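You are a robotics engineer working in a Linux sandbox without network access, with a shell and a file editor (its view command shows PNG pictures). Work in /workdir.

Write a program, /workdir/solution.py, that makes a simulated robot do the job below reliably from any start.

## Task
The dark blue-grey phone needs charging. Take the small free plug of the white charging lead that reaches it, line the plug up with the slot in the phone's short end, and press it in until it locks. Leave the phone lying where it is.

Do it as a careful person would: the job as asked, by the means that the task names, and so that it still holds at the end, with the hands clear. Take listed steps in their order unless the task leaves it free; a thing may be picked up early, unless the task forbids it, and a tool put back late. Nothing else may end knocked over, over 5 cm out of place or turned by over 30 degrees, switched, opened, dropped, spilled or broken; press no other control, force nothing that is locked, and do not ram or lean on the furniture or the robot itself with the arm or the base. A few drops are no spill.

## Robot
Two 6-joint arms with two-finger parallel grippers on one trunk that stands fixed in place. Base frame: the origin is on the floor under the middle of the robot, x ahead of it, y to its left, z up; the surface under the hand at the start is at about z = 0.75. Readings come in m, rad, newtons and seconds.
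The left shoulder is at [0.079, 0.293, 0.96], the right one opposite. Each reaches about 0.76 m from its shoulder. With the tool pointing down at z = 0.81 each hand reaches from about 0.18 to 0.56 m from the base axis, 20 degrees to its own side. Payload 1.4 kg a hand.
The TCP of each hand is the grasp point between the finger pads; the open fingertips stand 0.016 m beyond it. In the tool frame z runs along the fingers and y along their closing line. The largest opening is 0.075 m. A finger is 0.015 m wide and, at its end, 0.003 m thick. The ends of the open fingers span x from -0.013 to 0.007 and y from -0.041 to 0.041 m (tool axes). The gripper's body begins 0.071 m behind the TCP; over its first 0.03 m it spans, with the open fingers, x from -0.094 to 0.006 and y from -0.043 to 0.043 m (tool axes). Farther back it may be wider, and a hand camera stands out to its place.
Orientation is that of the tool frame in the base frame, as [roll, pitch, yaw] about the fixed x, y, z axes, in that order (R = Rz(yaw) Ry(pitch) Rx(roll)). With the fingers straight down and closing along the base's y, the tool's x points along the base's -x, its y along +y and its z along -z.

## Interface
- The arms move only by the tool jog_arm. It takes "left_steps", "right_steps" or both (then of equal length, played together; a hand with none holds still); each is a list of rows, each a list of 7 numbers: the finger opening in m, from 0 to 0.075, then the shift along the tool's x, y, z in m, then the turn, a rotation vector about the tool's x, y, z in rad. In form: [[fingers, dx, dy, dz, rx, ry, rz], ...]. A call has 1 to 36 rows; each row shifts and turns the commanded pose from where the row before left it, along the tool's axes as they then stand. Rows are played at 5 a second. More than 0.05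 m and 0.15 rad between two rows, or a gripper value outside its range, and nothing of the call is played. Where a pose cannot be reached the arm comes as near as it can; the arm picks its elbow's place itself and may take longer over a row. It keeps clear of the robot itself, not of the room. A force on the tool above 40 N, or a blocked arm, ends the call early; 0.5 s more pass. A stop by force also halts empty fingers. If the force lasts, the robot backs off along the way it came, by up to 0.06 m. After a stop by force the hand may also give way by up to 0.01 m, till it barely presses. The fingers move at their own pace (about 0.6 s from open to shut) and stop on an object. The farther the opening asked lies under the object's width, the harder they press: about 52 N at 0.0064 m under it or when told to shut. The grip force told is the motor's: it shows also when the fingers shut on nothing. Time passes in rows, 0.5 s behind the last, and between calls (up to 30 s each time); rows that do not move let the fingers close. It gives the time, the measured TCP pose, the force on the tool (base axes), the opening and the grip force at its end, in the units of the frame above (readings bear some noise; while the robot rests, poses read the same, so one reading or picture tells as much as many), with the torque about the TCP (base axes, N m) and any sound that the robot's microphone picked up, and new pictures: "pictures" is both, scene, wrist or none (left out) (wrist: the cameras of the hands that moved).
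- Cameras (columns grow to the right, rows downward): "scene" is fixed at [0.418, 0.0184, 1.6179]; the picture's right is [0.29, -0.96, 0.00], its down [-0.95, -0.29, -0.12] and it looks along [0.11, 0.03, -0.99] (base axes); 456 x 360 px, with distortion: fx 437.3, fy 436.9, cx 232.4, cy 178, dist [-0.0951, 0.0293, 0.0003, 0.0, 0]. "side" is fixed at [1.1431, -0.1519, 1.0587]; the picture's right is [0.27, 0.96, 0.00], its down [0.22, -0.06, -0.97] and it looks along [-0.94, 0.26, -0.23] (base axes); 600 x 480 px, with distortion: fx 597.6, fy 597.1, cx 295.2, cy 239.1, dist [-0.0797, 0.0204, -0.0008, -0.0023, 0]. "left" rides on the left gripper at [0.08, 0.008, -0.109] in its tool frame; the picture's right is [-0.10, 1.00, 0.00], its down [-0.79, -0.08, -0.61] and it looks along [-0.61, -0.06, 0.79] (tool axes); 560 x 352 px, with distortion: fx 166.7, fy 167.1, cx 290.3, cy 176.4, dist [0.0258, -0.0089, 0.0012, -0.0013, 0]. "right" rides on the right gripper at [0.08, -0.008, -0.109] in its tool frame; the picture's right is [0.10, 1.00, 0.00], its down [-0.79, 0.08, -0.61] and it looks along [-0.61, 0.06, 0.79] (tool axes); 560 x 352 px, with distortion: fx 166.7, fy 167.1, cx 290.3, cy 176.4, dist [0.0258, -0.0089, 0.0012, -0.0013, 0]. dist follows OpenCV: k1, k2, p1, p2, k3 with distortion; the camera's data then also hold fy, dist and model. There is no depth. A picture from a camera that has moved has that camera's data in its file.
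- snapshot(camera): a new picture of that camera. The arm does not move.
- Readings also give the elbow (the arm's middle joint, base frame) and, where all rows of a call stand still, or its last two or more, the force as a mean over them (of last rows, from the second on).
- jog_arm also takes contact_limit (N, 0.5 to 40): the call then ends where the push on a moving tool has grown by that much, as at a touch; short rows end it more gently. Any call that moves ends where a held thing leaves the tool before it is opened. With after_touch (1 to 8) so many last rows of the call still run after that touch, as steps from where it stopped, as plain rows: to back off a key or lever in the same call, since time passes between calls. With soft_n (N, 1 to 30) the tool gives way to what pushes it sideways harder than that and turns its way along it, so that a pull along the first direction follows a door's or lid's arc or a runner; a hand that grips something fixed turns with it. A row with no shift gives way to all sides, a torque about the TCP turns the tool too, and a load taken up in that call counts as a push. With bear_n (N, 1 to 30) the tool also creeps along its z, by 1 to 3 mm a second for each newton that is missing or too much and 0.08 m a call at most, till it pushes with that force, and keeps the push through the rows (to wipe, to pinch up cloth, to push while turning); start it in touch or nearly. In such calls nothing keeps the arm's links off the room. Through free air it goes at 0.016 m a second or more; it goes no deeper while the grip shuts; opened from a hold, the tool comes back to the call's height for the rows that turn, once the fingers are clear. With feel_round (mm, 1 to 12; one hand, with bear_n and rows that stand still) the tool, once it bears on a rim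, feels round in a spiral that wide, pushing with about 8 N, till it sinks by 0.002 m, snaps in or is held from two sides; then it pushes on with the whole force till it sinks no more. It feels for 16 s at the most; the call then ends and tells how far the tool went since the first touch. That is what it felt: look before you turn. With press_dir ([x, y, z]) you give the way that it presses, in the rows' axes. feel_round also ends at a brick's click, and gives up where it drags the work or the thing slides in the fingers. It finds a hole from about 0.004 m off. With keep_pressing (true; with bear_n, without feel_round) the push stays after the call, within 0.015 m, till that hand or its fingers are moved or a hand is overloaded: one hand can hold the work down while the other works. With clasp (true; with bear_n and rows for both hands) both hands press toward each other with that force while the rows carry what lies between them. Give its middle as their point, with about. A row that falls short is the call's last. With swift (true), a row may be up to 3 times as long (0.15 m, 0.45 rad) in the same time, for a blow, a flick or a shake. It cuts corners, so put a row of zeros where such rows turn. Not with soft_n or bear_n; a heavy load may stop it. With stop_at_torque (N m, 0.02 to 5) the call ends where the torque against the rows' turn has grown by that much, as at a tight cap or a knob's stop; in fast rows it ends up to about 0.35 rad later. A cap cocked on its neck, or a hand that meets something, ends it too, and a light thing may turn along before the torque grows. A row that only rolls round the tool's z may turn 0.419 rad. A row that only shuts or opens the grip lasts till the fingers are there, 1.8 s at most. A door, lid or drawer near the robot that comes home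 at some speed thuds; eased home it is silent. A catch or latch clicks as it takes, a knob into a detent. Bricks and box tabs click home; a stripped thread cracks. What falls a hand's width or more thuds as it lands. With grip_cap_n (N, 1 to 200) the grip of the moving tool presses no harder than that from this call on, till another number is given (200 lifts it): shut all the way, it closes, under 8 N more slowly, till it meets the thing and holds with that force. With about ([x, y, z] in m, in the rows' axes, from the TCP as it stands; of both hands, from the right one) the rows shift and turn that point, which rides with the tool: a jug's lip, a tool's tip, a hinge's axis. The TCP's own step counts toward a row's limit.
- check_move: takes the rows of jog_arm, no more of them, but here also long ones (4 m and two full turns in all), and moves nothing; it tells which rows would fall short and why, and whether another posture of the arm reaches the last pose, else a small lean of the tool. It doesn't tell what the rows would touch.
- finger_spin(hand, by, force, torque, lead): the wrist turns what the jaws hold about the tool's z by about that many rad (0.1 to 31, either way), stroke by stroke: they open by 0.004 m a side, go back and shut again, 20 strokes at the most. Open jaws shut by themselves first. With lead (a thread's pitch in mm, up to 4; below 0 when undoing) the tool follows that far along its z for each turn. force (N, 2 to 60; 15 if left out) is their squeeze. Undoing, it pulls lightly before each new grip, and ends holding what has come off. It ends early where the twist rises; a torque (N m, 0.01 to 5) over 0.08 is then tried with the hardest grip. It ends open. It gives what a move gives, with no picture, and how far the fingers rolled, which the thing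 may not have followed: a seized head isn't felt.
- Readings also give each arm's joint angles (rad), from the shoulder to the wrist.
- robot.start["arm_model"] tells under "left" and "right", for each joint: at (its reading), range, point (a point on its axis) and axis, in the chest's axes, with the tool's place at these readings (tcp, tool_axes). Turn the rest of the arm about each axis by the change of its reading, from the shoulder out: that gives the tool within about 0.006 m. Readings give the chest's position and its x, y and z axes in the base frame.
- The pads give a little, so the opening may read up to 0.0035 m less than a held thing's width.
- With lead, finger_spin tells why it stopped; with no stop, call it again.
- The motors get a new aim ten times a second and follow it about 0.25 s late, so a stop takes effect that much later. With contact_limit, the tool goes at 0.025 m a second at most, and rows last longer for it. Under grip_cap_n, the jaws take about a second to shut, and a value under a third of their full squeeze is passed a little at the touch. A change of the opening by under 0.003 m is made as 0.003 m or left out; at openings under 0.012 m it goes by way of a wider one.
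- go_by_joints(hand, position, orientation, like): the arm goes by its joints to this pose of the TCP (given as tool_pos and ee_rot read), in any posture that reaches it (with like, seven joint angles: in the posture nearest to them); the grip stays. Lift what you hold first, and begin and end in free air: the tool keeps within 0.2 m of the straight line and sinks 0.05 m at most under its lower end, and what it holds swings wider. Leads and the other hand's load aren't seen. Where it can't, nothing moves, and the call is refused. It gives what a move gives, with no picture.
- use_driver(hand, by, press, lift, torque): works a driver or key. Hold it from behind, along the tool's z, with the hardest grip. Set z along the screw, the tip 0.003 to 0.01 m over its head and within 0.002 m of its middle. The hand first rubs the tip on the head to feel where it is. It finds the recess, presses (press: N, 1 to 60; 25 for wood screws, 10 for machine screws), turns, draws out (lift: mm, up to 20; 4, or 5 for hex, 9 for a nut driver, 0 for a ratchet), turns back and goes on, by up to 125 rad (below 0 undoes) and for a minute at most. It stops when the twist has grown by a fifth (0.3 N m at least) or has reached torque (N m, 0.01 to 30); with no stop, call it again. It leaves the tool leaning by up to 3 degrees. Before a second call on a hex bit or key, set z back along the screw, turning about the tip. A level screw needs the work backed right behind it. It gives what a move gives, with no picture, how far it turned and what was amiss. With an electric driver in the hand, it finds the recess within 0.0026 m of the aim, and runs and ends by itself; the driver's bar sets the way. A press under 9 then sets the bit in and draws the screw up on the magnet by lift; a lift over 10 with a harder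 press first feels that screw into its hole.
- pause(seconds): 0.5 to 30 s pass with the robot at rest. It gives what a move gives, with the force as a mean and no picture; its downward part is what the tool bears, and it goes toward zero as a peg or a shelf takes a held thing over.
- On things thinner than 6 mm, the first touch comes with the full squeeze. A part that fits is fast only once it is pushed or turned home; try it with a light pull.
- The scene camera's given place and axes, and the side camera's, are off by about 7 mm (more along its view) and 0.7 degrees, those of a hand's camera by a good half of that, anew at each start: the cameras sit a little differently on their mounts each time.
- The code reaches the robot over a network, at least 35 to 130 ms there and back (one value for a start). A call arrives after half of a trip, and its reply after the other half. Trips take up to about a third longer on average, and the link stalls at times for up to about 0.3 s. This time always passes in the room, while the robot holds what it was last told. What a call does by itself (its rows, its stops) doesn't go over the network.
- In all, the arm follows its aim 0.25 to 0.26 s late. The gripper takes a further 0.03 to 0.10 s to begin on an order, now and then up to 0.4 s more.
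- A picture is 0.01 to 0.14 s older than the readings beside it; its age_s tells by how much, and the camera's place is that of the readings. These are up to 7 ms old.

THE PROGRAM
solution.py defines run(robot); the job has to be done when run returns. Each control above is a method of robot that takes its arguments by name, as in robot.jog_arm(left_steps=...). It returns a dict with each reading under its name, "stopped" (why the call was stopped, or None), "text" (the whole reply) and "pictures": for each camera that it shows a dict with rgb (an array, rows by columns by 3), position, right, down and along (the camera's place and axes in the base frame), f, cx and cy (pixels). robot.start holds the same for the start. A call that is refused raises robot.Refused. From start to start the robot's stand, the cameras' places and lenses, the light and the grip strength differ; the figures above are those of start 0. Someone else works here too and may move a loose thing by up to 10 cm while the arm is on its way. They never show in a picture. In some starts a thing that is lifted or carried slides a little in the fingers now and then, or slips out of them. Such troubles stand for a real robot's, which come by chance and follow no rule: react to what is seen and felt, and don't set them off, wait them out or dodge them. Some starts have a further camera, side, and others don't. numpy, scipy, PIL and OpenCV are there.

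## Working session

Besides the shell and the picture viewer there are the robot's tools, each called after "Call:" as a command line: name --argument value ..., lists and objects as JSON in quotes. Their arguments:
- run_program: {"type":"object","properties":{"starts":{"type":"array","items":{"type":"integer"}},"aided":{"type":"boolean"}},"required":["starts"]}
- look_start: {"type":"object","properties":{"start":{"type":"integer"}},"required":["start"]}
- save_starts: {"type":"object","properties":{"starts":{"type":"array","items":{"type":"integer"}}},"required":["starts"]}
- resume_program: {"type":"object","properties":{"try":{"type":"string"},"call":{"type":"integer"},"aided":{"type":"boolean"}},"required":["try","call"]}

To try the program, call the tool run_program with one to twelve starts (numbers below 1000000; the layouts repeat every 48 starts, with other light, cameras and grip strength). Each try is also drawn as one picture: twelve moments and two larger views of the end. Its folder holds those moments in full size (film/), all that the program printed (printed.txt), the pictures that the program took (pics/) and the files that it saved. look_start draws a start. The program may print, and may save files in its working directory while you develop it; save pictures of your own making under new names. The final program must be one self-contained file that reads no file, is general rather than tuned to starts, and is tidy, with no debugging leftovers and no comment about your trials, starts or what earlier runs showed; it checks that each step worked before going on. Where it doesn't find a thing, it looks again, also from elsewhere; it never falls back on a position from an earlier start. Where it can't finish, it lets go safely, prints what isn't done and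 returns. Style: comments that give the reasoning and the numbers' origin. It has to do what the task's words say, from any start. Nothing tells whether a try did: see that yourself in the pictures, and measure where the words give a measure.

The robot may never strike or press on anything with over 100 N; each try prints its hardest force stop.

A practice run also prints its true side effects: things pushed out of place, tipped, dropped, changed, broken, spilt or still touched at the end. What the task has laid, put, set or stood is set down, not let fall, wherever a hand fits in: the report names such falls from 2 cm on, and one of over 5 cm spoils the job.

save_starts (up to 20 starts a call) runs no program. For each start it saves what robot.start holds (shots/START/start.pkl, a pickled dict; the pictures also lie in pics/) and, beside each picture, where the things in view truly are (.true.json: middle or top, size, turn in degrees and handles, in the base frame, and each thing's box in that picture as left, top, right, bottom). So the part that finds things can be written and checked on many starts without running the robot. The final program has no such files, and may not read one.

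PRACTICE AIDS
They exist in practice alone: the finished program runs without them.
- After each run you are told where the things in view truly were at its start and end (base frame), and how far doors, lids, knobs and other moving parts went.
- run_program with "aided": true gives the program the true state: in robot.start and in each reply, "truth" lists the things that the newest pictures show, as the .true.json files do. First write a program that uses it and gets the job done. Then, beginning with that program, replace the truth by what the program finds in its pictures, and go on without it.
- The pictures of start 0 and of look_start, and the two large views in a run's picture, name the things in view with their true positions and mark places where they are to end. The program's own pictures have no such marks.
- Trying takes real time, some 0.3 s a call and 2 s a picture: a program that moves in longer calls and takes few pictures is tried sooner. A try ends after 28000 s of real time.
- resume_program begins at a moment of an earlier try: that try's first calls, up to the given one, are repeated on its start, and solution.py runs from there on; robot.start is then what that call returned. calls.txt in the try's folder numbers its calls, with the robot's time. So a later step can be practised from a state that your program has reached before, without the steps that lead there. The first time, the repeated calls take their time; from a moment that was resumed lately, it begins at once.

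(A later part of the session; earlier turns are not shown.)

```bash
cd /workdir; ls; cat dev/lib1.py
```

```text
dev
pics
runs
shots
solution.py
start0
view
import numpy as np, pickle, cv2, time
from scipy.spatial.transform import Rotation as Ro
np.set_printoptions(precision=4,suppress=True,linewidth=200)
K=np.array([80,80,80,10,10,10.]); TIP=np.array([.005,0,.016])
def tool(head,lean,roll=0):
    R0=np.diag([-1.,1,-1])
    return (Ro.from_euler('z',head,degrees=True)*Ro.from_euler('x',roll,degrees=True)*Ro.from_euler('y',-lean,degrees=True)).as_matrix()@R0
def rv(R): return Ro.from_matrix(R).as_rotvec()
def rot(v): return cv2.Rodrigues(np.asarray(v,float))[0]
class Arm:
    def __init__(s, start, hand):
        m=start['arm_model'][hand]
        C=np.array(start['chest axes']).T; c=np.array(start['chest position'])
        C=np.eye(3); c=np.array([0,0,.96])
        k=[i for i in range(7) if np.linalg.norm(m['axis'][i])>.5]
        s.k=k
        s.at=np.array(m['at'])[k]; s.rng=np.array(m['range'])[k]
        s.pt=np.array(m['point'])[k]@C.T+c; s.ax=np.array(m['axis'])[k]@C.T
        s.ax/=np.linalg.norm(s.ax,axis=1)[:,None]
        s.p=C@np.array(m['tcp'])+c; s.R=Ro.from_matrix(C@np.array(m['tool_axes']).T).as_matrix()
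    def fk(s,q,off=None):
        R=np.eye(3); t=np.zeros(3); P=[];A=[]
        for a,p,d in zip(s.ax,s.pt,np.asarray(q)-s.at):
            P.append(R@p+t);A.append(R@a)
            Q=rot(a*d)
            t=t+R@(p-Q@p); R=R@Q
        p,R=R@s.p+t,R@s.R
        if off is None: return p,R
        A=np.array(A); p=p+R@off
        return p,R,np.r_[np.cross(A,p-np.array(P)).T,A.T]
    def ik(s,p,R,q):
        q=np.array(q,float)
        for i in range(60):
            a,B,J=s.fk(q,np.zeros(3)); e=np.r_[p-a,rv(R@B.T)]
            if np.abs(e).max()<1e-6: break
            d=np.linalg.solve(J.T@J+1e-6*np.eye(6),J.T@e); q=q+d*min(1,.3/np.abs(d).max()); q[2]=max(q[2],.26)
        return q
class Bot:
    def __init__(s,robot,cmd=None):
        s.r=robot; s.last=robot.start; s.log=[('start',None,robot.start)]
        s.cmd=cmd or {h:s.pose(h) for h in ('left','right')}
        s.arm={h:Arm(robot.start,h) for h in s.cmd}
        s.w={h:robot.start[h+'_width'] if robot.start[h+'_grip_force']<10 else 0. for h in ('left','right')}
    def pose(s,h):
        return np.array(s.last[h+'_tool_pos']),Ro.from_euler('xyz',s.last[h+'_ee_rot']).as_matrix()
    def qr(s,h): return np.array(s.last[h+'_joint angles'])[s.arm[h].k]
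    def q(s,h): return s.arm[h].ik(*s.pose(h),s.qr(h))
    def qc(s,h): return s.arm[h].ik(*s.cmd[h],s.qr(h))
    def call(s,name,**k):
        r=getattr(s.r,name)(**k); r['cmd']=dict(s.cmd); r['w']=dict(s.w); s.log.append((name,k,r))
        if 'left_tool_pos' in r: s.last=r
        return r
    def play(s,h,poses,w=None,quiet=False,**k):
        if w is not None: s.w[h]=w
        rows=[]; p0,R0=s.cmd[h]
        for p,R in poses:
            rows.append([float(x) for x in (s.w[h],*(R0.T@(p-p0)),*rv(R0.T@R))]); p0,R0=p,R
        s.cmd[h]=(p0,R0)
        r=s.call('jog_arm',**{h+'_steps':rows},**k)
        if not quiet: s.rep(h)
        if r['stopped']: print('   STOP',r['stopped'])
        for l in r['text'].split('\n'):
            if not l.startswith(('left_','right_','chest','t:','left joints','right joints','stop')): print('   TXT',l)
        return r
    def move(s,h,p,R,w=None,v=.03,hold=0,**k):
        p0,R0=s.cmd[h]; d=rv(R0.T@R); p=np.array(p,float)
        n=max(1,int(np.ceil(np.linalg.norm(p-p0)/v)),int(np.ceil(np.linalg.norm(d)/.12)))
        return s.play(h,[(p0+(p-p0)*i/n,R0@rot(d*i/n)) for i in range(1,n+1)]+[(p,R)]*hold,w,**k)
    def jmove(s,h,q,n=1,hold=0,**k):
        q0=s.qc(h); n=max(n,s.need(h,q))
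        return s.play(h,[s.arm[h].fk(q0+(q-q0)*i/n) for i in list(range(1,n+1))+[n]*hold],**k)
    def need(s,h,q):
        p,R=s.arm[h].fk(q); p0,R0=s.cmd[h]
        return int(np.ceil(max(np.linalg.norm(p-p0)/.04,np.linalg.norm(rv(R0.T@R))/.12)))
    def ff(s,h,q,F,off=TIP):
        return q+s.arm[h].fk(q,off)[2][:3].T@F/K
    def rep(s,h):
        p,R=s.pose(h); r=s.last
        print(len(s.log)-1,h[0],'t',r['t'],'p',p,'e',((p-s.cmd[h][0])*1e3).round(1),'rot',r[h+'_ee_rot'],'dq',((s.q(h)-s.qc(h))*1e3).round(0),'F',r[h+'_wrist_force'],'w',r[h+'_width'])
    def save(s): pickle.dump(s.log,open('log.pkl','wb'))
def truth(r,name):
    for t in r.get('truth',[]):
        if t['name']==name: return t
def tcp(tip,R): return np.array(tip)-R@TIP
def tp(r):
    for n in ('phone lead plug','phone'):
        t=truth(r,n)
        if t: print('     ',n[-5:],t['centre'],t.get('yaw'),t.get('tilt'),t.get('foot_top_z'),end='')
    print()
def extra(r):
    print('   TXT',[l for l in r['text'].split('\n') if not l.startswith(('left','right','chest','t:'))],[k for k in r if not k.startswith(('left','right','chest'))])
PLAY=np.array([.004,.014,.004,.003,.007,.004])
def settle(b,h,p,R,off=TIP,tol=(.0005,.001,.0005),rtol=.012,n=25,verbose=False):
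    A=b.arm[h]
    for i in range(n):
        q=b.q(h); qc=b.qc(h); a,B,J=A.fk(q,off); e=np.r_[p-a,rv(R@B.T)]
        if verbose: print('    ',i,(e*1e3).round(1),((q-qc)*1e3).round(0))
        if np.all(np.abs(e[:3])<tol) and np.abs(e[3:]).max()<rtol: break
        d=np.linalg.solve(J,e)
        if abs(d[1])<.008:
            W=np.r_[1,1,1,.06,.06,.06]; use=[0,2,3,4,5]
            d=np.zeros(6); d[use]=np.linalg.lstsq(J[:,use]*W[:,None],e*W,rcond=None)[0]
            new=qc+.8*d; new[1]=q[1]+np.clip(qc[1]-q[1],-.006,.006)
        else:
            new=qc+.8*d
            s=np.sign(d[1]); new[1]=s*max(s*new[1],s*(q[1]+d[1])+PLAY[1])
        b.jmove(h,new,1,quiet=True)
    print('  settled',i,(e*1e3).round(1))
def both(b,ql,qr,n=1,hold=0,**k):
    rows={}; n=max(n,b.need('left',ql),b.need('right',qr))
    for h,q in (('left',ql),('right',qr)):
        q0=b.qc(h); p0,R0=b.cmd[h]; rr=[]
        for i in list(range(1,n+1))+[n]*hold:
            p,R=b.arm[h].fk(q0+(q-q0)*i/n)
            rr.append([float(x) for x in (b.w[h],*(R0.T@(p-p0)),*rv(R0.T@R))]); p0,R0=p,R
        b.cmd[h]=(p0,R0); rows[h+'_steps']=rr
    r=b.call('jog_arm',**rows,**k)
    if r['stopped']: print('   STOP',r['stopped'])
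    for l in r['text'].split('\n'):
        if not l.startswith(('left_','right_','chest','t:','left joints','right joints','stop')): print('   TXT',l)
    return r
def duo(b,QL,QR,**k):
    rows={}
    for h,Q in (('left',QL),('right',QR)):
        p0,R0=b.cmd[h]; rr=[]
        for q in Q:
            p,R=b.arm[h].fk(q)
            rr.append([float(x) for x in (b.w[h],*(R0.T@(p-p0)),*rv(R0.T@R))]); p0,R0=p,R
        b.cmd[h]=(p0,R0); rows[h+'_steps']=rr
    r=b.call('jog_arm',**rows,**k)
    if r['stopped']: print('   STOP',r['stopped'])
    for l in r['text'].split('\n'):
        if not l.startswith(('left_','right_','chest','t:','left joints','right joints','stop')): print('   TXT',l)
    return r
def rel(r):
    a,p=truth(r,'phone lead plug'),truth(r,'phone')
    y=np.radians(a['yaw']+90); t=np.radians(a['tilt']-90); tip=np.array(a['centre'])+.0165*np.array([np.cos(y)*np.cos(t),np.sin(y)*np.cos(t),np.sin(t)])
    y=np.radians(p['yaw']+180); Rp=rot([0,0,y]); d=Rp.T@(tip-np.array([*p['centre'][:2],.75]))+[0,.073,0]
    return f"tip {(d*1e3).round(1)} yaw {a['yaw']} tilt {a['tilt']} ft {a['foot_top_z']} ph {p['centre']} {p['yaw']}"
def mouth_of(r):
    p=truth(r,'phone'); y=np.radians(p['yaw']+180)
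    return np.array([*p['centre'][:2],.7542])+rot([0,0,y])@[0,-.073,0],np.degrees(y)
```

```bash
cd /workdir; ls dev runs; for f in e17 e18 e19 e20 e21; do echo "#### $f"; cat dev/$f.py; done; cat dev/cmdof.py dev/sheet.py dev/viz.py
```

```text
dev:
cmdof.py
e1.py
e10.py
e11.py
e12.py
e13.py
e14.py
e15.py
e16.py
e17.py
e18.py
e19.py
e2.py
e20.py
e21.py
e3.py
e4.py
e5.py
e6.py
e7.py
e8.py
e9.py
kin.py
lib0.py
lib1.py
lst.py
mont.py
plot.py
sheet.py
st.py
stiff.py
stiff2.py
viz.py

runs:
004_start9
005_start9
006_start9
007_start9
008_start9
009_start9
010_start9
011_start9
012_start9
013_start9
014_start9
015_start9
016_start9
017_start9
018_start9
019_start9
020_start9
021_start9
022_start9
023_start9
024_start9
025_start9
026_start9
#### e17
def run(robot):
    b=Bot(robot,CMD); b.w=WID
    try:
        R0=tool(89,38); A=b.arm['right']
        off=TIP+R0.T@[.0017,.0101,-.0025]
        mouth=np.array([.53,-.060,.7542])
        ql=b.q('left'); q=b.q('right'); p0,Rm,_=A.fk(q,off)
        def go(F,pit=0,yaw=0,fx=0,fz=0,n=2):
            p=A.fk(b.q('right'),off)[0]; R=rot([0,0,yaw/57.3])@rot([pit/57.3,0,0])@Rm
            qh=A.ik(p-R@off,R,q)
            r=both(b,b.ff('left',ql,np.array([0,-.6*F,-16.])),b.ff('right',qh,np.array([fx,F,fz]),off),n,3)
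            print('   ',F,pit,yaw,fx,fz,((A.fk(b.q('right'),off)[0]-mouth)*1e3).round(1),r['right_wrist_force'],end=''); tp(r)
            return r
        go(16,-2,1); go(8,-2,1); go(0,-2,1); go(0,-2,1)
        p,R,_=A.fk(b.q('right'),off)
        tp(b.play('right',[b.cmd['right']]*3,w=.018))
        settle(b,'right',p+[0,-.006,0],R,off,tol=(.0007,.001,.001),n=8)
        tp(b.play('right',[b.cmd['right']]*5,w=0)); b.call('snapshot',camera='right'); b.call('snapshot',camera='side')
        q=b.q('right'); p0,Rm,_=A.fk(q,off)
        for F in (3,6,8,10,12,14,16,18,20):
            if go(F)['stopped']: break
        b.call('snapshot',camera='right'); b.call('snapshot',camera='side')
    finally: b.save()
#### e18
def run(robot):
    ph=np.array([.53,.013,.754])
    R=tool(90,40); g=np.array([ph[0],ph[1]-.073-.035,.755]); RL=tool(15,35)
    b=Bot(robot,{'right':(tcp(g,R),R),'left':(tcp([.45,.22,.88],RL),RL)})
    try:
        RL=tool(-85,42); h=np.array([ph[0],ph[1]-.015,.759])
        b.move('left',tcp(h+[0,0,.05],RL),RL,.04)
        b.move('left',tcp(h+[0,0,-.012],RL),RL,v=.01)
        ql=b.q('left')
        b.jmove('left',b.ff('left',ql,np.array([0,0,-16.])),8,2)
        R0=tool(89,38); A=b.arm['right']
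        off=TIP+R0.T@[.0017,.0101,-.0025]
        def go(F,yaw,pit,n=2,hold=1,at=None):
            p=A.fk(b.q('right'),off)[0] if at is None else at
            R=tool(89+y0+yaw,38+pit); qh=A.ik(p-R@off,R,b.q('right'))
            r=both(b,b.ff('left',ql,np.array([0,-.3*F[1],-16.])),b.ff('right',qh,np.array(F,float),off),n,hold)
            print('  ',F,yaw,pit,((A.fk(b.q('right'),off)[0]-mouth)*1e3).round(1),rel(r))
        for dx,yaw in [(2,-10),(1,-10),(3,-10),(2,-7)]:
            mouth,y0=mouth_of(b.last)
            print('TRIAL',dx,yaw)
            R=tool(89+y0+yaw,37)
            settle(b,'right',mouth+[dx/1e3,-.005,0],R,off,tol=(.0007,.002,.002),n=8)
            at=A.fk(b.q('right'),off)[0]; at[0]=mouth[0]+dx/1e3
            go((0,0,-3),yaw,-1,at=at); at[1]=mouth[1]+.002
            go((0,3,-3),yaw,-1,at=at); go((0,7,-3),yaw,-1)
            for pit in (0,1,2,3,4,5,2): go((0,7,-3),yaw,pit)
            for fx in (-2,-4,-5): go((fx,5,0),yaw,1)
            for s in (.5,0): go((-3,7,0),yaw*s,1,3)
            go((0,10,0),0,0)
            go((0,3,0),0,0); go((0,-3,0),0,0,at=mouth+[0,-.003,0])
            for F in (5,8,11):
                if A.fk(b.q('right'),off)[0][1]<mouth[1]-.008: break
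                go((0,-F,0),0,0,at=mouth+[0,-.003,0])
            go((0,0,0),0,0,at=mouth+[0,-.008,0.001])
    finally: b.save()
#### e19
def run(robot):
    ph=np.array([.53,.013,.754])
    R=tool(90,40); g=np.array([ph[0],ph[1]-.073-.035,.755]); RL=tool(15,35)
    b=Bot(robot,{'right':(tcp(g,R),R),'left':(tcp([.45,.22,.88],RL),RL)})
    try:
        RL=tool(-85,42); h=np.array([ph[0],ph[1]-.015,.759])
        b.move('left',tcp(h+[0,0,.05],RL),RL,.04)
        b.move('left',tcp(h+[0,0,-.012],RL),RL,v=.01)
        ql=b.q('left')
        b.jmove('left',b.ff('left',ql,np.array([0,0,-16.])),8,2)
        R0=tool(89,38); A=b.arm['right']
        off=TIP+R0.T@[.0017,.0101,-.0025]
        def go(F,yaw,pit,n=2,hold=1,at=None,share=.3):
            p=A.fk(b.q('right'),off)[0] if at is None else at
            R=tool(89+y0+yaw,38+pit); qh=A.ik(p-R@off,R,b.q('right'))
            r=both(b,b.ff('left',ql,np.array([0,-share*F[1],-16.])),b.ff('right',qh,np.array(F,float),off),n,hold)
            print('  ',F,yaw,pit,((A.fk(b.q('right'),off)[0]-mouth)*1e3).round(1),rel(r))
            return r
        for k,(dx,yaw) in enumerate([(5,-10),(3.5,-10),(2.5,-10)]):
            mouth,y0=mouth_of(b.last)
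            print('TRIAL',dx,yaw)
            R=tool(89+y0+yaw,37)
            settle(b,'right',mouth+[dx/1e3,-.004,0],R,off,tol=(.0007,.002,.002),n=8)
            settle(b,'right',mouth+[dx/1e3,.001,-.0005],R,off,tol=(.0007,.001,.002),n=6)
            go((0,3,-3),yaw,-1); go((0,7,-3),yaw,-1)
            for pit in (1,3,5,2): go((0,7,-3),yaw,pit)
            for fx in (-2,-3,-4,-5): go((fx,4,0),yaw,1)
            for s in (.5,0): go((-3,7,0),yaw*s,1,3)
            go((0,10,0),0,0)
            if k==2: break
            go((0,3,0),0,0); go((0,-3,0),0,0,at=mouth+[0,-.003,0])
            for F in (5,8,11):
                if A.fk(b.q('right'),off)[0][1]<mouth[1]-.008: break
                go((0,-F,0),0,0,at=mouth+[0,-.003,0])
            go((0,0,0),0,0,at=mouth+[0,-.008,0.001])
        go((0,12,0),0,0); go((0,4,0),0,0); go((0,0,0),0,0)
        b.jmove('left',ql,6); b.move('left',tcp(h+[0,0,.025],RL),RL); h[1]+=.058; b.move('left',tcp(h+[0,0,.025],RL),RL,.03)
        b.move('left',tcp(h+[0,0,-.012],RL),RL,v=.01); ql=b.q('left')
        for F in (0,4,8,12,14,16,18,20,22,24,26,28):
            if go((0,F,0),0,0,share=.55)['stopped']: break
            b.rep('right')
    finally: b.save()
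#### e20
def run(robot):
    b=Bot(robot,CMD); b.w=WID
    try:
        R0=tool(89,38); A=b.arm['right']; RL=tool(-90,42)
        off=TIP+R0.T@[.0017,.0101,-.0025]
        mouth,y0=mouth_of(b.last)
        ql=b.q('left')
        def go(F,yaw,pit,n=2,hold=1,at=None,share=.3):
            p=A.fk(b.q('right'),off)[0] if at is None else at
            R=tool(89+y0+yaw,38+pit); qh=A.ik(p-R@off,R,b.q('right'))
            r=both(b,b.ff('left',ql,np.array([0,-share*F[1],-14.])),b.ff('right',qh,np.array(F,float),off),n,hold)
            print('  ',F,yaw,pit,((A.fk(b.q('right'),off)[0]-mouth)*1e3).round(1),rel(r),r['left_tool_pos'])
            return r
        h=b.arm['left'].fk(ql,TIP)[0]
        b.jmove('left',ql,6); b.move('left',tcp(h+[0,0,.025],RL),RL); h=mouth+[0,.146+.016,-.0042]; b.move('left',tcp(h+[0,0,.03],RL),RL,.035)
        b.move('left',tcp(h+[0,0,-.008],RL),RL,v=.01); b.call('snapshot',camera='left'); b.call('snapshot',camera='side')
        ql=b.q('left')
        for F in (1,2,3,4):
            r=b.jmove('left',b.ff('left',b.q('left'),np.array([0,-F,-2.])),2,1); print(rel(r))
        ql=b.q('left'); b.call('snapshot',camera='left'); b.call('snapshot',camera='side')
        for F in (4,8,12,14,16,18,20,22,24,26,28):
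            if go((0,F,0),0,0,share=.7)['stopped']: break
        b.call('snapshot',camera='side')
    finally: b.save()
#### e21
def run(robot):
    b=Bot(robot)
    try:
        h='right'; A=b.arm[h]
        for d,head,lean in [((0,0,-1),90,40),((0,.5,-1),90,40),((0,-.4,-1),90,40),((.4,0,-1),90,40),((-.4,0,-1),90,40),((0,.5,-1),90,5),((0,0,-1),0,5)]:
            R=tool(head,lean); t=np.array([.45,-.18,.75]); d=np.array(d)/np.linalg.norm(d)
            b.move(h,tcp(t+[0,0,.03],R),R,.02,quiet=True); b.move(h,tcp(t+[0,0,-.012],R),R,v=.01,quiet=True)
            q0=b.q(h); b.jmove(h,b.ff(h,q0,d*12),6,quiet=True); print('DIR',d,head,lean); o=[]
            for F in np.arange(13,36,1.):
                p,Rm=b.pose(h); q=b.q(h); qc=b.ff(h,q,d*F); t0=b.last['t']
                r=b.jmove(h,qc,2,3,quiet=True)
                pc,Rc=b.cmd[h]
                o.append((F,round(np.linalg.norm(p-pc)*1e3),round(np.linalg.norm(rv(Rm@Rc.T)),3),((q-qc)*1e3).round(),r[h+'_wrist_force'],round(r['t']-t0,1)))
                if r['stopped']: break
            for x in o[-3:]: print('  ',*x)
            b.cmd[h]=b.pose(h)
    finally: b.save()
"""usage: cmdof.py RUN OFFSET LOGINDEX -> python source giving the commanded state"""
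import pickle,sys,numpy as np
L=pickle.load(open(f'runs/{sys.argv[1]}/log.pkl','rb')); i=int(sys.argv[2]); r=L[i][2]
print('CMD={'+','.join(f"'{h}':(np.array({p.tolist()}),np.array({R.tolist()}))" for h,(p,R) in r['cmd'].items())+'}')
print('WID='+repr({h:float(w) for h,w in r['w'].items()}))
import sys,cv2,numpy as np,glob
def sheet(files,out,cols=3,scale=1,crop=None):
    T=[]
    for f in files:
        im=cv2.imread(f) if isinstance(f,str) else f
        if crop: im=im[crop[1]:crop[3],crop[0]:crop[2]]
        im=cv2.resize(im,None,fx=scale,fy=scale,interpolation=cv2.INTER_CUBIC if scale>1 else cv2.INTER_AREA)
        if isinstance(f,str): cv2.putText(im,f.split('/')[-1][:-4],(3,15),0,.5,(0,255,255),1)
        T.append(im)
    h=max(t.shape[0] for t in T); w=max(t.shape[1] for t in T)
    T=[cv2.copyMakeBorder(t,0,h-t.shape[0],0,w-t.shape[1],0) for t in T]
    while len(T)%cols: T.append(T[0]*0)
    cv2.imwrite(out,np.vstack([np.hstack(T[i:i+cols]) for i in range(0,len(T),cols)]))
if __name__=='__main__':
    import argparse
    a=argparse.ArgumentParser(); a.add_argument('f',nargs='+'); a.add_argument('-c',type=int,default=3); a.add_argument('-s',type=float,default=1); a.add_argument('-x',type=int,nargs=4); a.add_argument('-o',default='/workdir/view/a.png')
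    a=a.parse_args(); sheet(a.f,a.o,a.c,a.s,a.x)
import cv2,numpy as np,pickle,sys
from scipy.spatial.transform import Rotation as Ro
sys.path.insert(0,'/workdir/dev')
from sheet import sheet
def proj(c,P,R=None,t=None):
    R=np.array([c['right'],c['down'],c['along']]) if R is None else R
    t=c['position'] if t is None else t
    X=(np.atleast_2d(P)-t)@R.T
    x,y=X[:,0]/X[:,2],X[:,1]/X[:,2]; r=x*x+y*y; k1,k2,p1,p2,k3=c['dist']
    s=1+k1*r+k2*r*r+k3*r**3
    return np.c_[c['f']*(x*s+2*p1*x*y+p2*(r+2*x*x))+c['cx'],c['fy']*(y*s+p1*(r+2*y*y)+2*p2*x*y)+c['cy']]
def box(c,sz,yaw=0):
    E=[]
    R=Ro.from_euler('z',yaw,degrees=True).as_matrix()
    for a in range(3):
        for s1 in(-1,1):
            for s2 in(-1,1):
                p=np.zeros((12,3)); p[:,a]=np.linspace(-1,1,12); p[:,(a+1)%3]=s1; p[:,(a+2)%3]=s2
                E.append((p*np.array(sz)/2)@R.T+c)
    return E
def draw(c,curves,sc=3,crop=None,gamma=.6,R=None,t=None,col=(0,255,0),im=None):
    x0,y0,x1,y1=crop or (0,0,c['rgb'].shape[1],c['rgb'].shape[0])
    if im is None:
        im=(255*(c['rgb'][y0:y1,x0:x1,::-1]/255.)**gamma).astype(np.uint8)
        im=cv2.resize(im,None,fx=sc,fy=sc,interpolation=cv2.INTER_CUBIC)
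    for e in curves:
        u=((proj(c,e,R,t)-[x0,y0]+.5)*sc-.5)
        cv2.polylines(im,[np.clip(u*16,-1e6,1e6).astype(np.int32)],False,col,1,cv2.LINE_AA,4)
    return im
```

```bash
cd /workdir; ls runs/013_start9 runs/013_start9/pics runs/006_start9/pics runs/025_start9/pics shots/9 shots/9/pics; cat shots/9/pics/000_scene.true.json; cat runs/025_start9/printed.txt | tail -40
```

```text
runs/006_start9/pics:
042_scene.json
042_scene.png
044_right.json
044_right.png
045_right.json
045_right.png
047_right.json
047_right.png
048_right.json
048_right.png
049_right.json
049_right.png
049_scene.json
049_scene.png
050_right.json
050_right.png
051_side.json
051_side.png
053_left.json
053_left.png
053_scene.json
053_scene.png
054_left.json
054_left.png
055_side.json
055_side.png

runs/013_start9:
calls.txt
film
film.png
log.pkl
pics
printed.txt
solution.py

runs/013_start9/pics:
000_left.json
000_left.png
000_right.json
000_right.png
000_scene.json
000_scene.png
000_side.json
000_side.png
003_right.json
003_right.png
007_right.json
007_right.png
010_right.json
010_right.png
013_right.json
013_right.png
017_right.json
017_right.png
020_right.json
020_right.png
025_left.json
025_left.png
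030_left.json
030_left.png
033_left.json
033_left.png
041_left.json
041_left.png
045_left.json
045_left.png

runs/025_start9/pics:
153_left.json
153_left.png
154_side.json
154_side.png
159_left.json
159_left.png
160_side.json
160_side.png
169_side.json
169_side.png

shots/9:
pics
start.pkl

shots/9/pics:
000_left.json
000_left.png
000_left.true.json
000_right.json
000_right.png
000_right.true.json
000_scene.json
000_scene.png
000_scene.true.json
000_side.json
000_side.png
000_side.true.json
{"time_s": 0.0, "things": [{"name": "phone lead plug", "centre": [0.59, 0.08, 0.753], "size": [0.012, 0.006, 0.033], "yaw": -90.0, "tilt": 90, "foot_top_z": [0.75, 0.756], "box": [156, 152, 163, 168]}, {"name": "phone", "centre": [0.53, 0.013, 0.754], "size": [0.072, 0.009, 0.146], "yaw": -180.0, "tilt": 90, "foot_top_z": [0.75, 0.759], "box": [161, 152, 240, 203]}, {"name": "ink pad", "centre": [0.534, -0.447, 0.757], "size": [0.11, 0.072, 0.014], "yaw": -94.0, "tilt": 0, "foot_top_z": [0.75, 0.764]}]}1 l t 174.7 p [0.528  0.0095 0.7755] e [ 1.6 -0.9  4.9] rot [-3.112, 0.726, 1.703] dq [-2. -5. -8.  7. -8. -1.] F [7.5, -1.4, 0.4] w 0.0397
2 l t 175.5 p [0.5233 0.0108 0.79  ] e [-3.5  0.2 -5.5] rot [-3.124, 0.717, 1.588] dq [ 6.  7.  3.  3. 12.  9.] F [0.4, -1.1, -2.2] w 0.0397
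3 l t 176.9 p [0.5253 0.1106 0.7896] e [ 0.6 -0.4 -5.6] rot [-3.136, 0.721, 1.576] dq [  4.  16. -10.  -2.  12.   4.] F [6.9, -1.2, -1.9] w 0.0348
4 l t 178.3 p [0.5269 0.1109 0.7661] e [ 2.2 -0.1  8.9] rot [3.128, 0.726, 1.564] dq [  2. -19.  -4.  13.  10.   3.] F [2.2, 0.5, 1.5] w 0.0348
7 l t 179.8 p [0.5259 0.1092 0.7664] e [ 4.5 -0.1  7.2] rot [3.129, 0.726, 1.562] dq [ -2. -13.  -4.  -2.   0.   1.] F [2.9, 0.5, 2.3] w 0.0348
tip [0.2 2.5 3.7] yaw 0.0 tilt 89 ft [0.751, 0.758] ph [0.526, 0.015, 0.754] 179.0
8 l t 181.0 p [0.5243 0.1043 0.7666] e [4.2 2.2 5.1] rot [3.128, 0.735, 1.554] dq [ -4. -12.   0.  -4.   8.   3.] F [3.3, 0.8, 0.5] w 0.0348
tip [0.2 2.5 3.7] yaw 0.0 tilt 89 ft [0.751, 0.758] ph [0.526, 0.015, 0.754] 179.0
9 l t 182.2 p [0.5229 0.1009 0.7673] e [4.7 8.9 3.6] rot [3.129, 0.74, 1.546] dq [-12. -10.  -5.  13.  26.  -2.] F [1.9, 2.4, 1.0] w 0.0348
tip [0.2 2.5 3.7] yaw 0.0 tilt 89 ft [0.751, 0.758] ph [0.526, 0.015, 0.754] 179.0
10 l t 183.4 p [0.5225 0.0991 0.7678] e [ 6.  15.8  1.2] rot [3.128, 0.747, 1.539] dq [-22.  -8.  -4.  18.  39.  -4.] F [-1.1, 2.5, 1.2] w 0.0348
tip [0.2 1.5 3.7] yaw 0.0 tilt 89 ft [0.751, 0.758] ph [0.526, 0.015, 0.754] 179.0
   (0, 4, 0) 0 0 [0.  6.3 0.9] tip [0.5 1.5 3.7] yaw -1.0 tilt 89 ft [0.751, 0.758] ph [0.526, 0.015, 0.754] 179.0 [0.5212, 0.101, 0.7646]
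   (0, 8, 0) 0 0 [0.1 8.2 1.6] tip [0.5 2.5 4. ] yaw -1.0 tilt 90 ft [0.751, 0.758] ph [0.526, 0.015, 0.754] 179.0 [0.5206, 0.0994, 0.7652]
   (0, 12, 0) 0 0 [ 2.  11.   2.6] tip [1.3 1.5 4. ] yaw -1.0 tilt 90 ft [0.751, 0.757] ph [0.527, 0.016, 0.754] -180.0 [0.5204, 0.0985, 0.7656]
   (0, 14, 0) 0 0 [ 2.4 12.4  3.4] tip [-0.9  2.5  5. ] yaw -1.0 tilt 90 ft [0.752, 0.758] ph [0.528, 0.016, 0.755] -179.0 [0.5202, 0.0981, 0.7657]
   (0, 16, 0) 0 0 [ 2.6 13.8  7. ] tip [0.1 2.5 8. ] yaw -1.0 tilt 90 ft [0.755, 0.762] ph [0.528, 0.016, 0.756] -179.0 [0.5202, 0.0981, 0.7659]
   (0, 18, 0) 0 0 [ 2.4 15.3  9. ] tip [ 0.1  3.5 10. ] yaw -1.0 tilt 90 ft [0.757, 0.763] ph [0.528, 0.016, 0.757] -179.0 [0.52, 0.0979, 0.7661]
   STOP stopped in row 3 (right hand): the arm was blocked (hand on something outside); the commanded pose is now the measured one
   (0, 20, 0) 0 0 [0.2 6.2 4.5] tip [0.3 2.5 8.1] yaw -1.0 tilt 87 ft [0.755, 0.763] ph [0.525, 0.016, 0.756] 180.0 [0.5233, 0.1048, 0.7664]
```

View /workdir/start0/pics/000_scene.png

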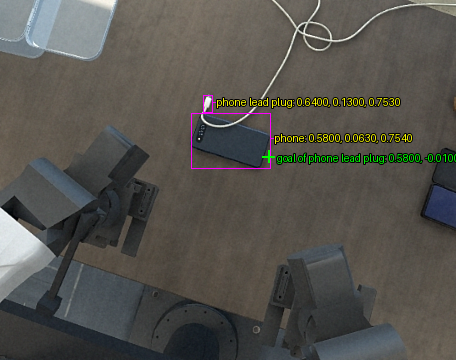

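```bash
cd /workdir; python3 dev/sheet.py runs/013_start9/pics/0{03,07,10,13,17,20}_right.png runs/013_start9/pics/0{25,30,33,41,45}_left.png -c 3 -s 1; cat runs/013_start9/solution.py | tail -32
```

```text
        q=b.q(h); qc=b.qc(h); a,B,J=A.fk(q,off); e=np.r_[p-a,rv(R@B.T)]
        if verbose: print('    ',i,(e*1e3).round(1),((q-qc)*1e3).round(0))
        if np.all(np.abs(e[:3])<tol) and np.abs(e[3:]).max()<rtol: break
        d=np.linalg.solve(J,e)
        if abs(d[1])<.008:
            W=np.r_[1,1,1,.06,.06,.06]; use=[0,2,3,4,5]
            d=np.zeros(6); d[use]=np.linalg.lstsq(J[:,use]*W[:,None],e*W,rcond=None)[0]
            new=qc+.8*d; new[1]=q[1]+np.clip(qc[1]-q[1],-.006,.006)
        else:
            new=qc+.8*d
            s=np.sign(d[1]); new[1]=s*max(s*new[1],s*(q[1]+d[1])+PLAY[1])
        b.jmove(h,new,1,quiet=True)
    print('  settled',i,(e*1e3).round(1))
def run(robot):
    b=Bot(robot); ph=np.array([.53,.013,.754]); pl=np.array([.59,.08,.753])
    def cam(h,c,head,lean):
        R=tool(head,lean); p=np.array(c)-R@[.08,.008 if h=='left' else -.008,-.109]
        b.move(h,p,R,.075,v=.03); settle(b,h,p,R,np.zeros(3),tol=(.002,.002,.002),rtol=.03,n=5); b.call('snapshot',camera=h)
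    try:
        cam('right',[.53,-.17,.86],90,40)
        cam('right',[.53,-.12,.80],90,58)
        cam('right',[.53,-.10,.785],90,62)
        cam('right',[.53,-.088,.78],90,64)
        cam('right',[.53,-.12,.78],90,64)
        cam('right',[.53,-.17,.86],90,40)
        b.move('right',[.35,-.25,.92],tool(30,20))
        cam('left',[.57,.18,.87],-70,40)
        cam('left',[.58,.13,.795],-80,62)
        cam('left',[.59,.115,.782],-85,66)
        cam('left',[.57,.18,.87],-70,40)
        cam('left',[.56,.11,.82],-45,50)
    finally: b.save()
```

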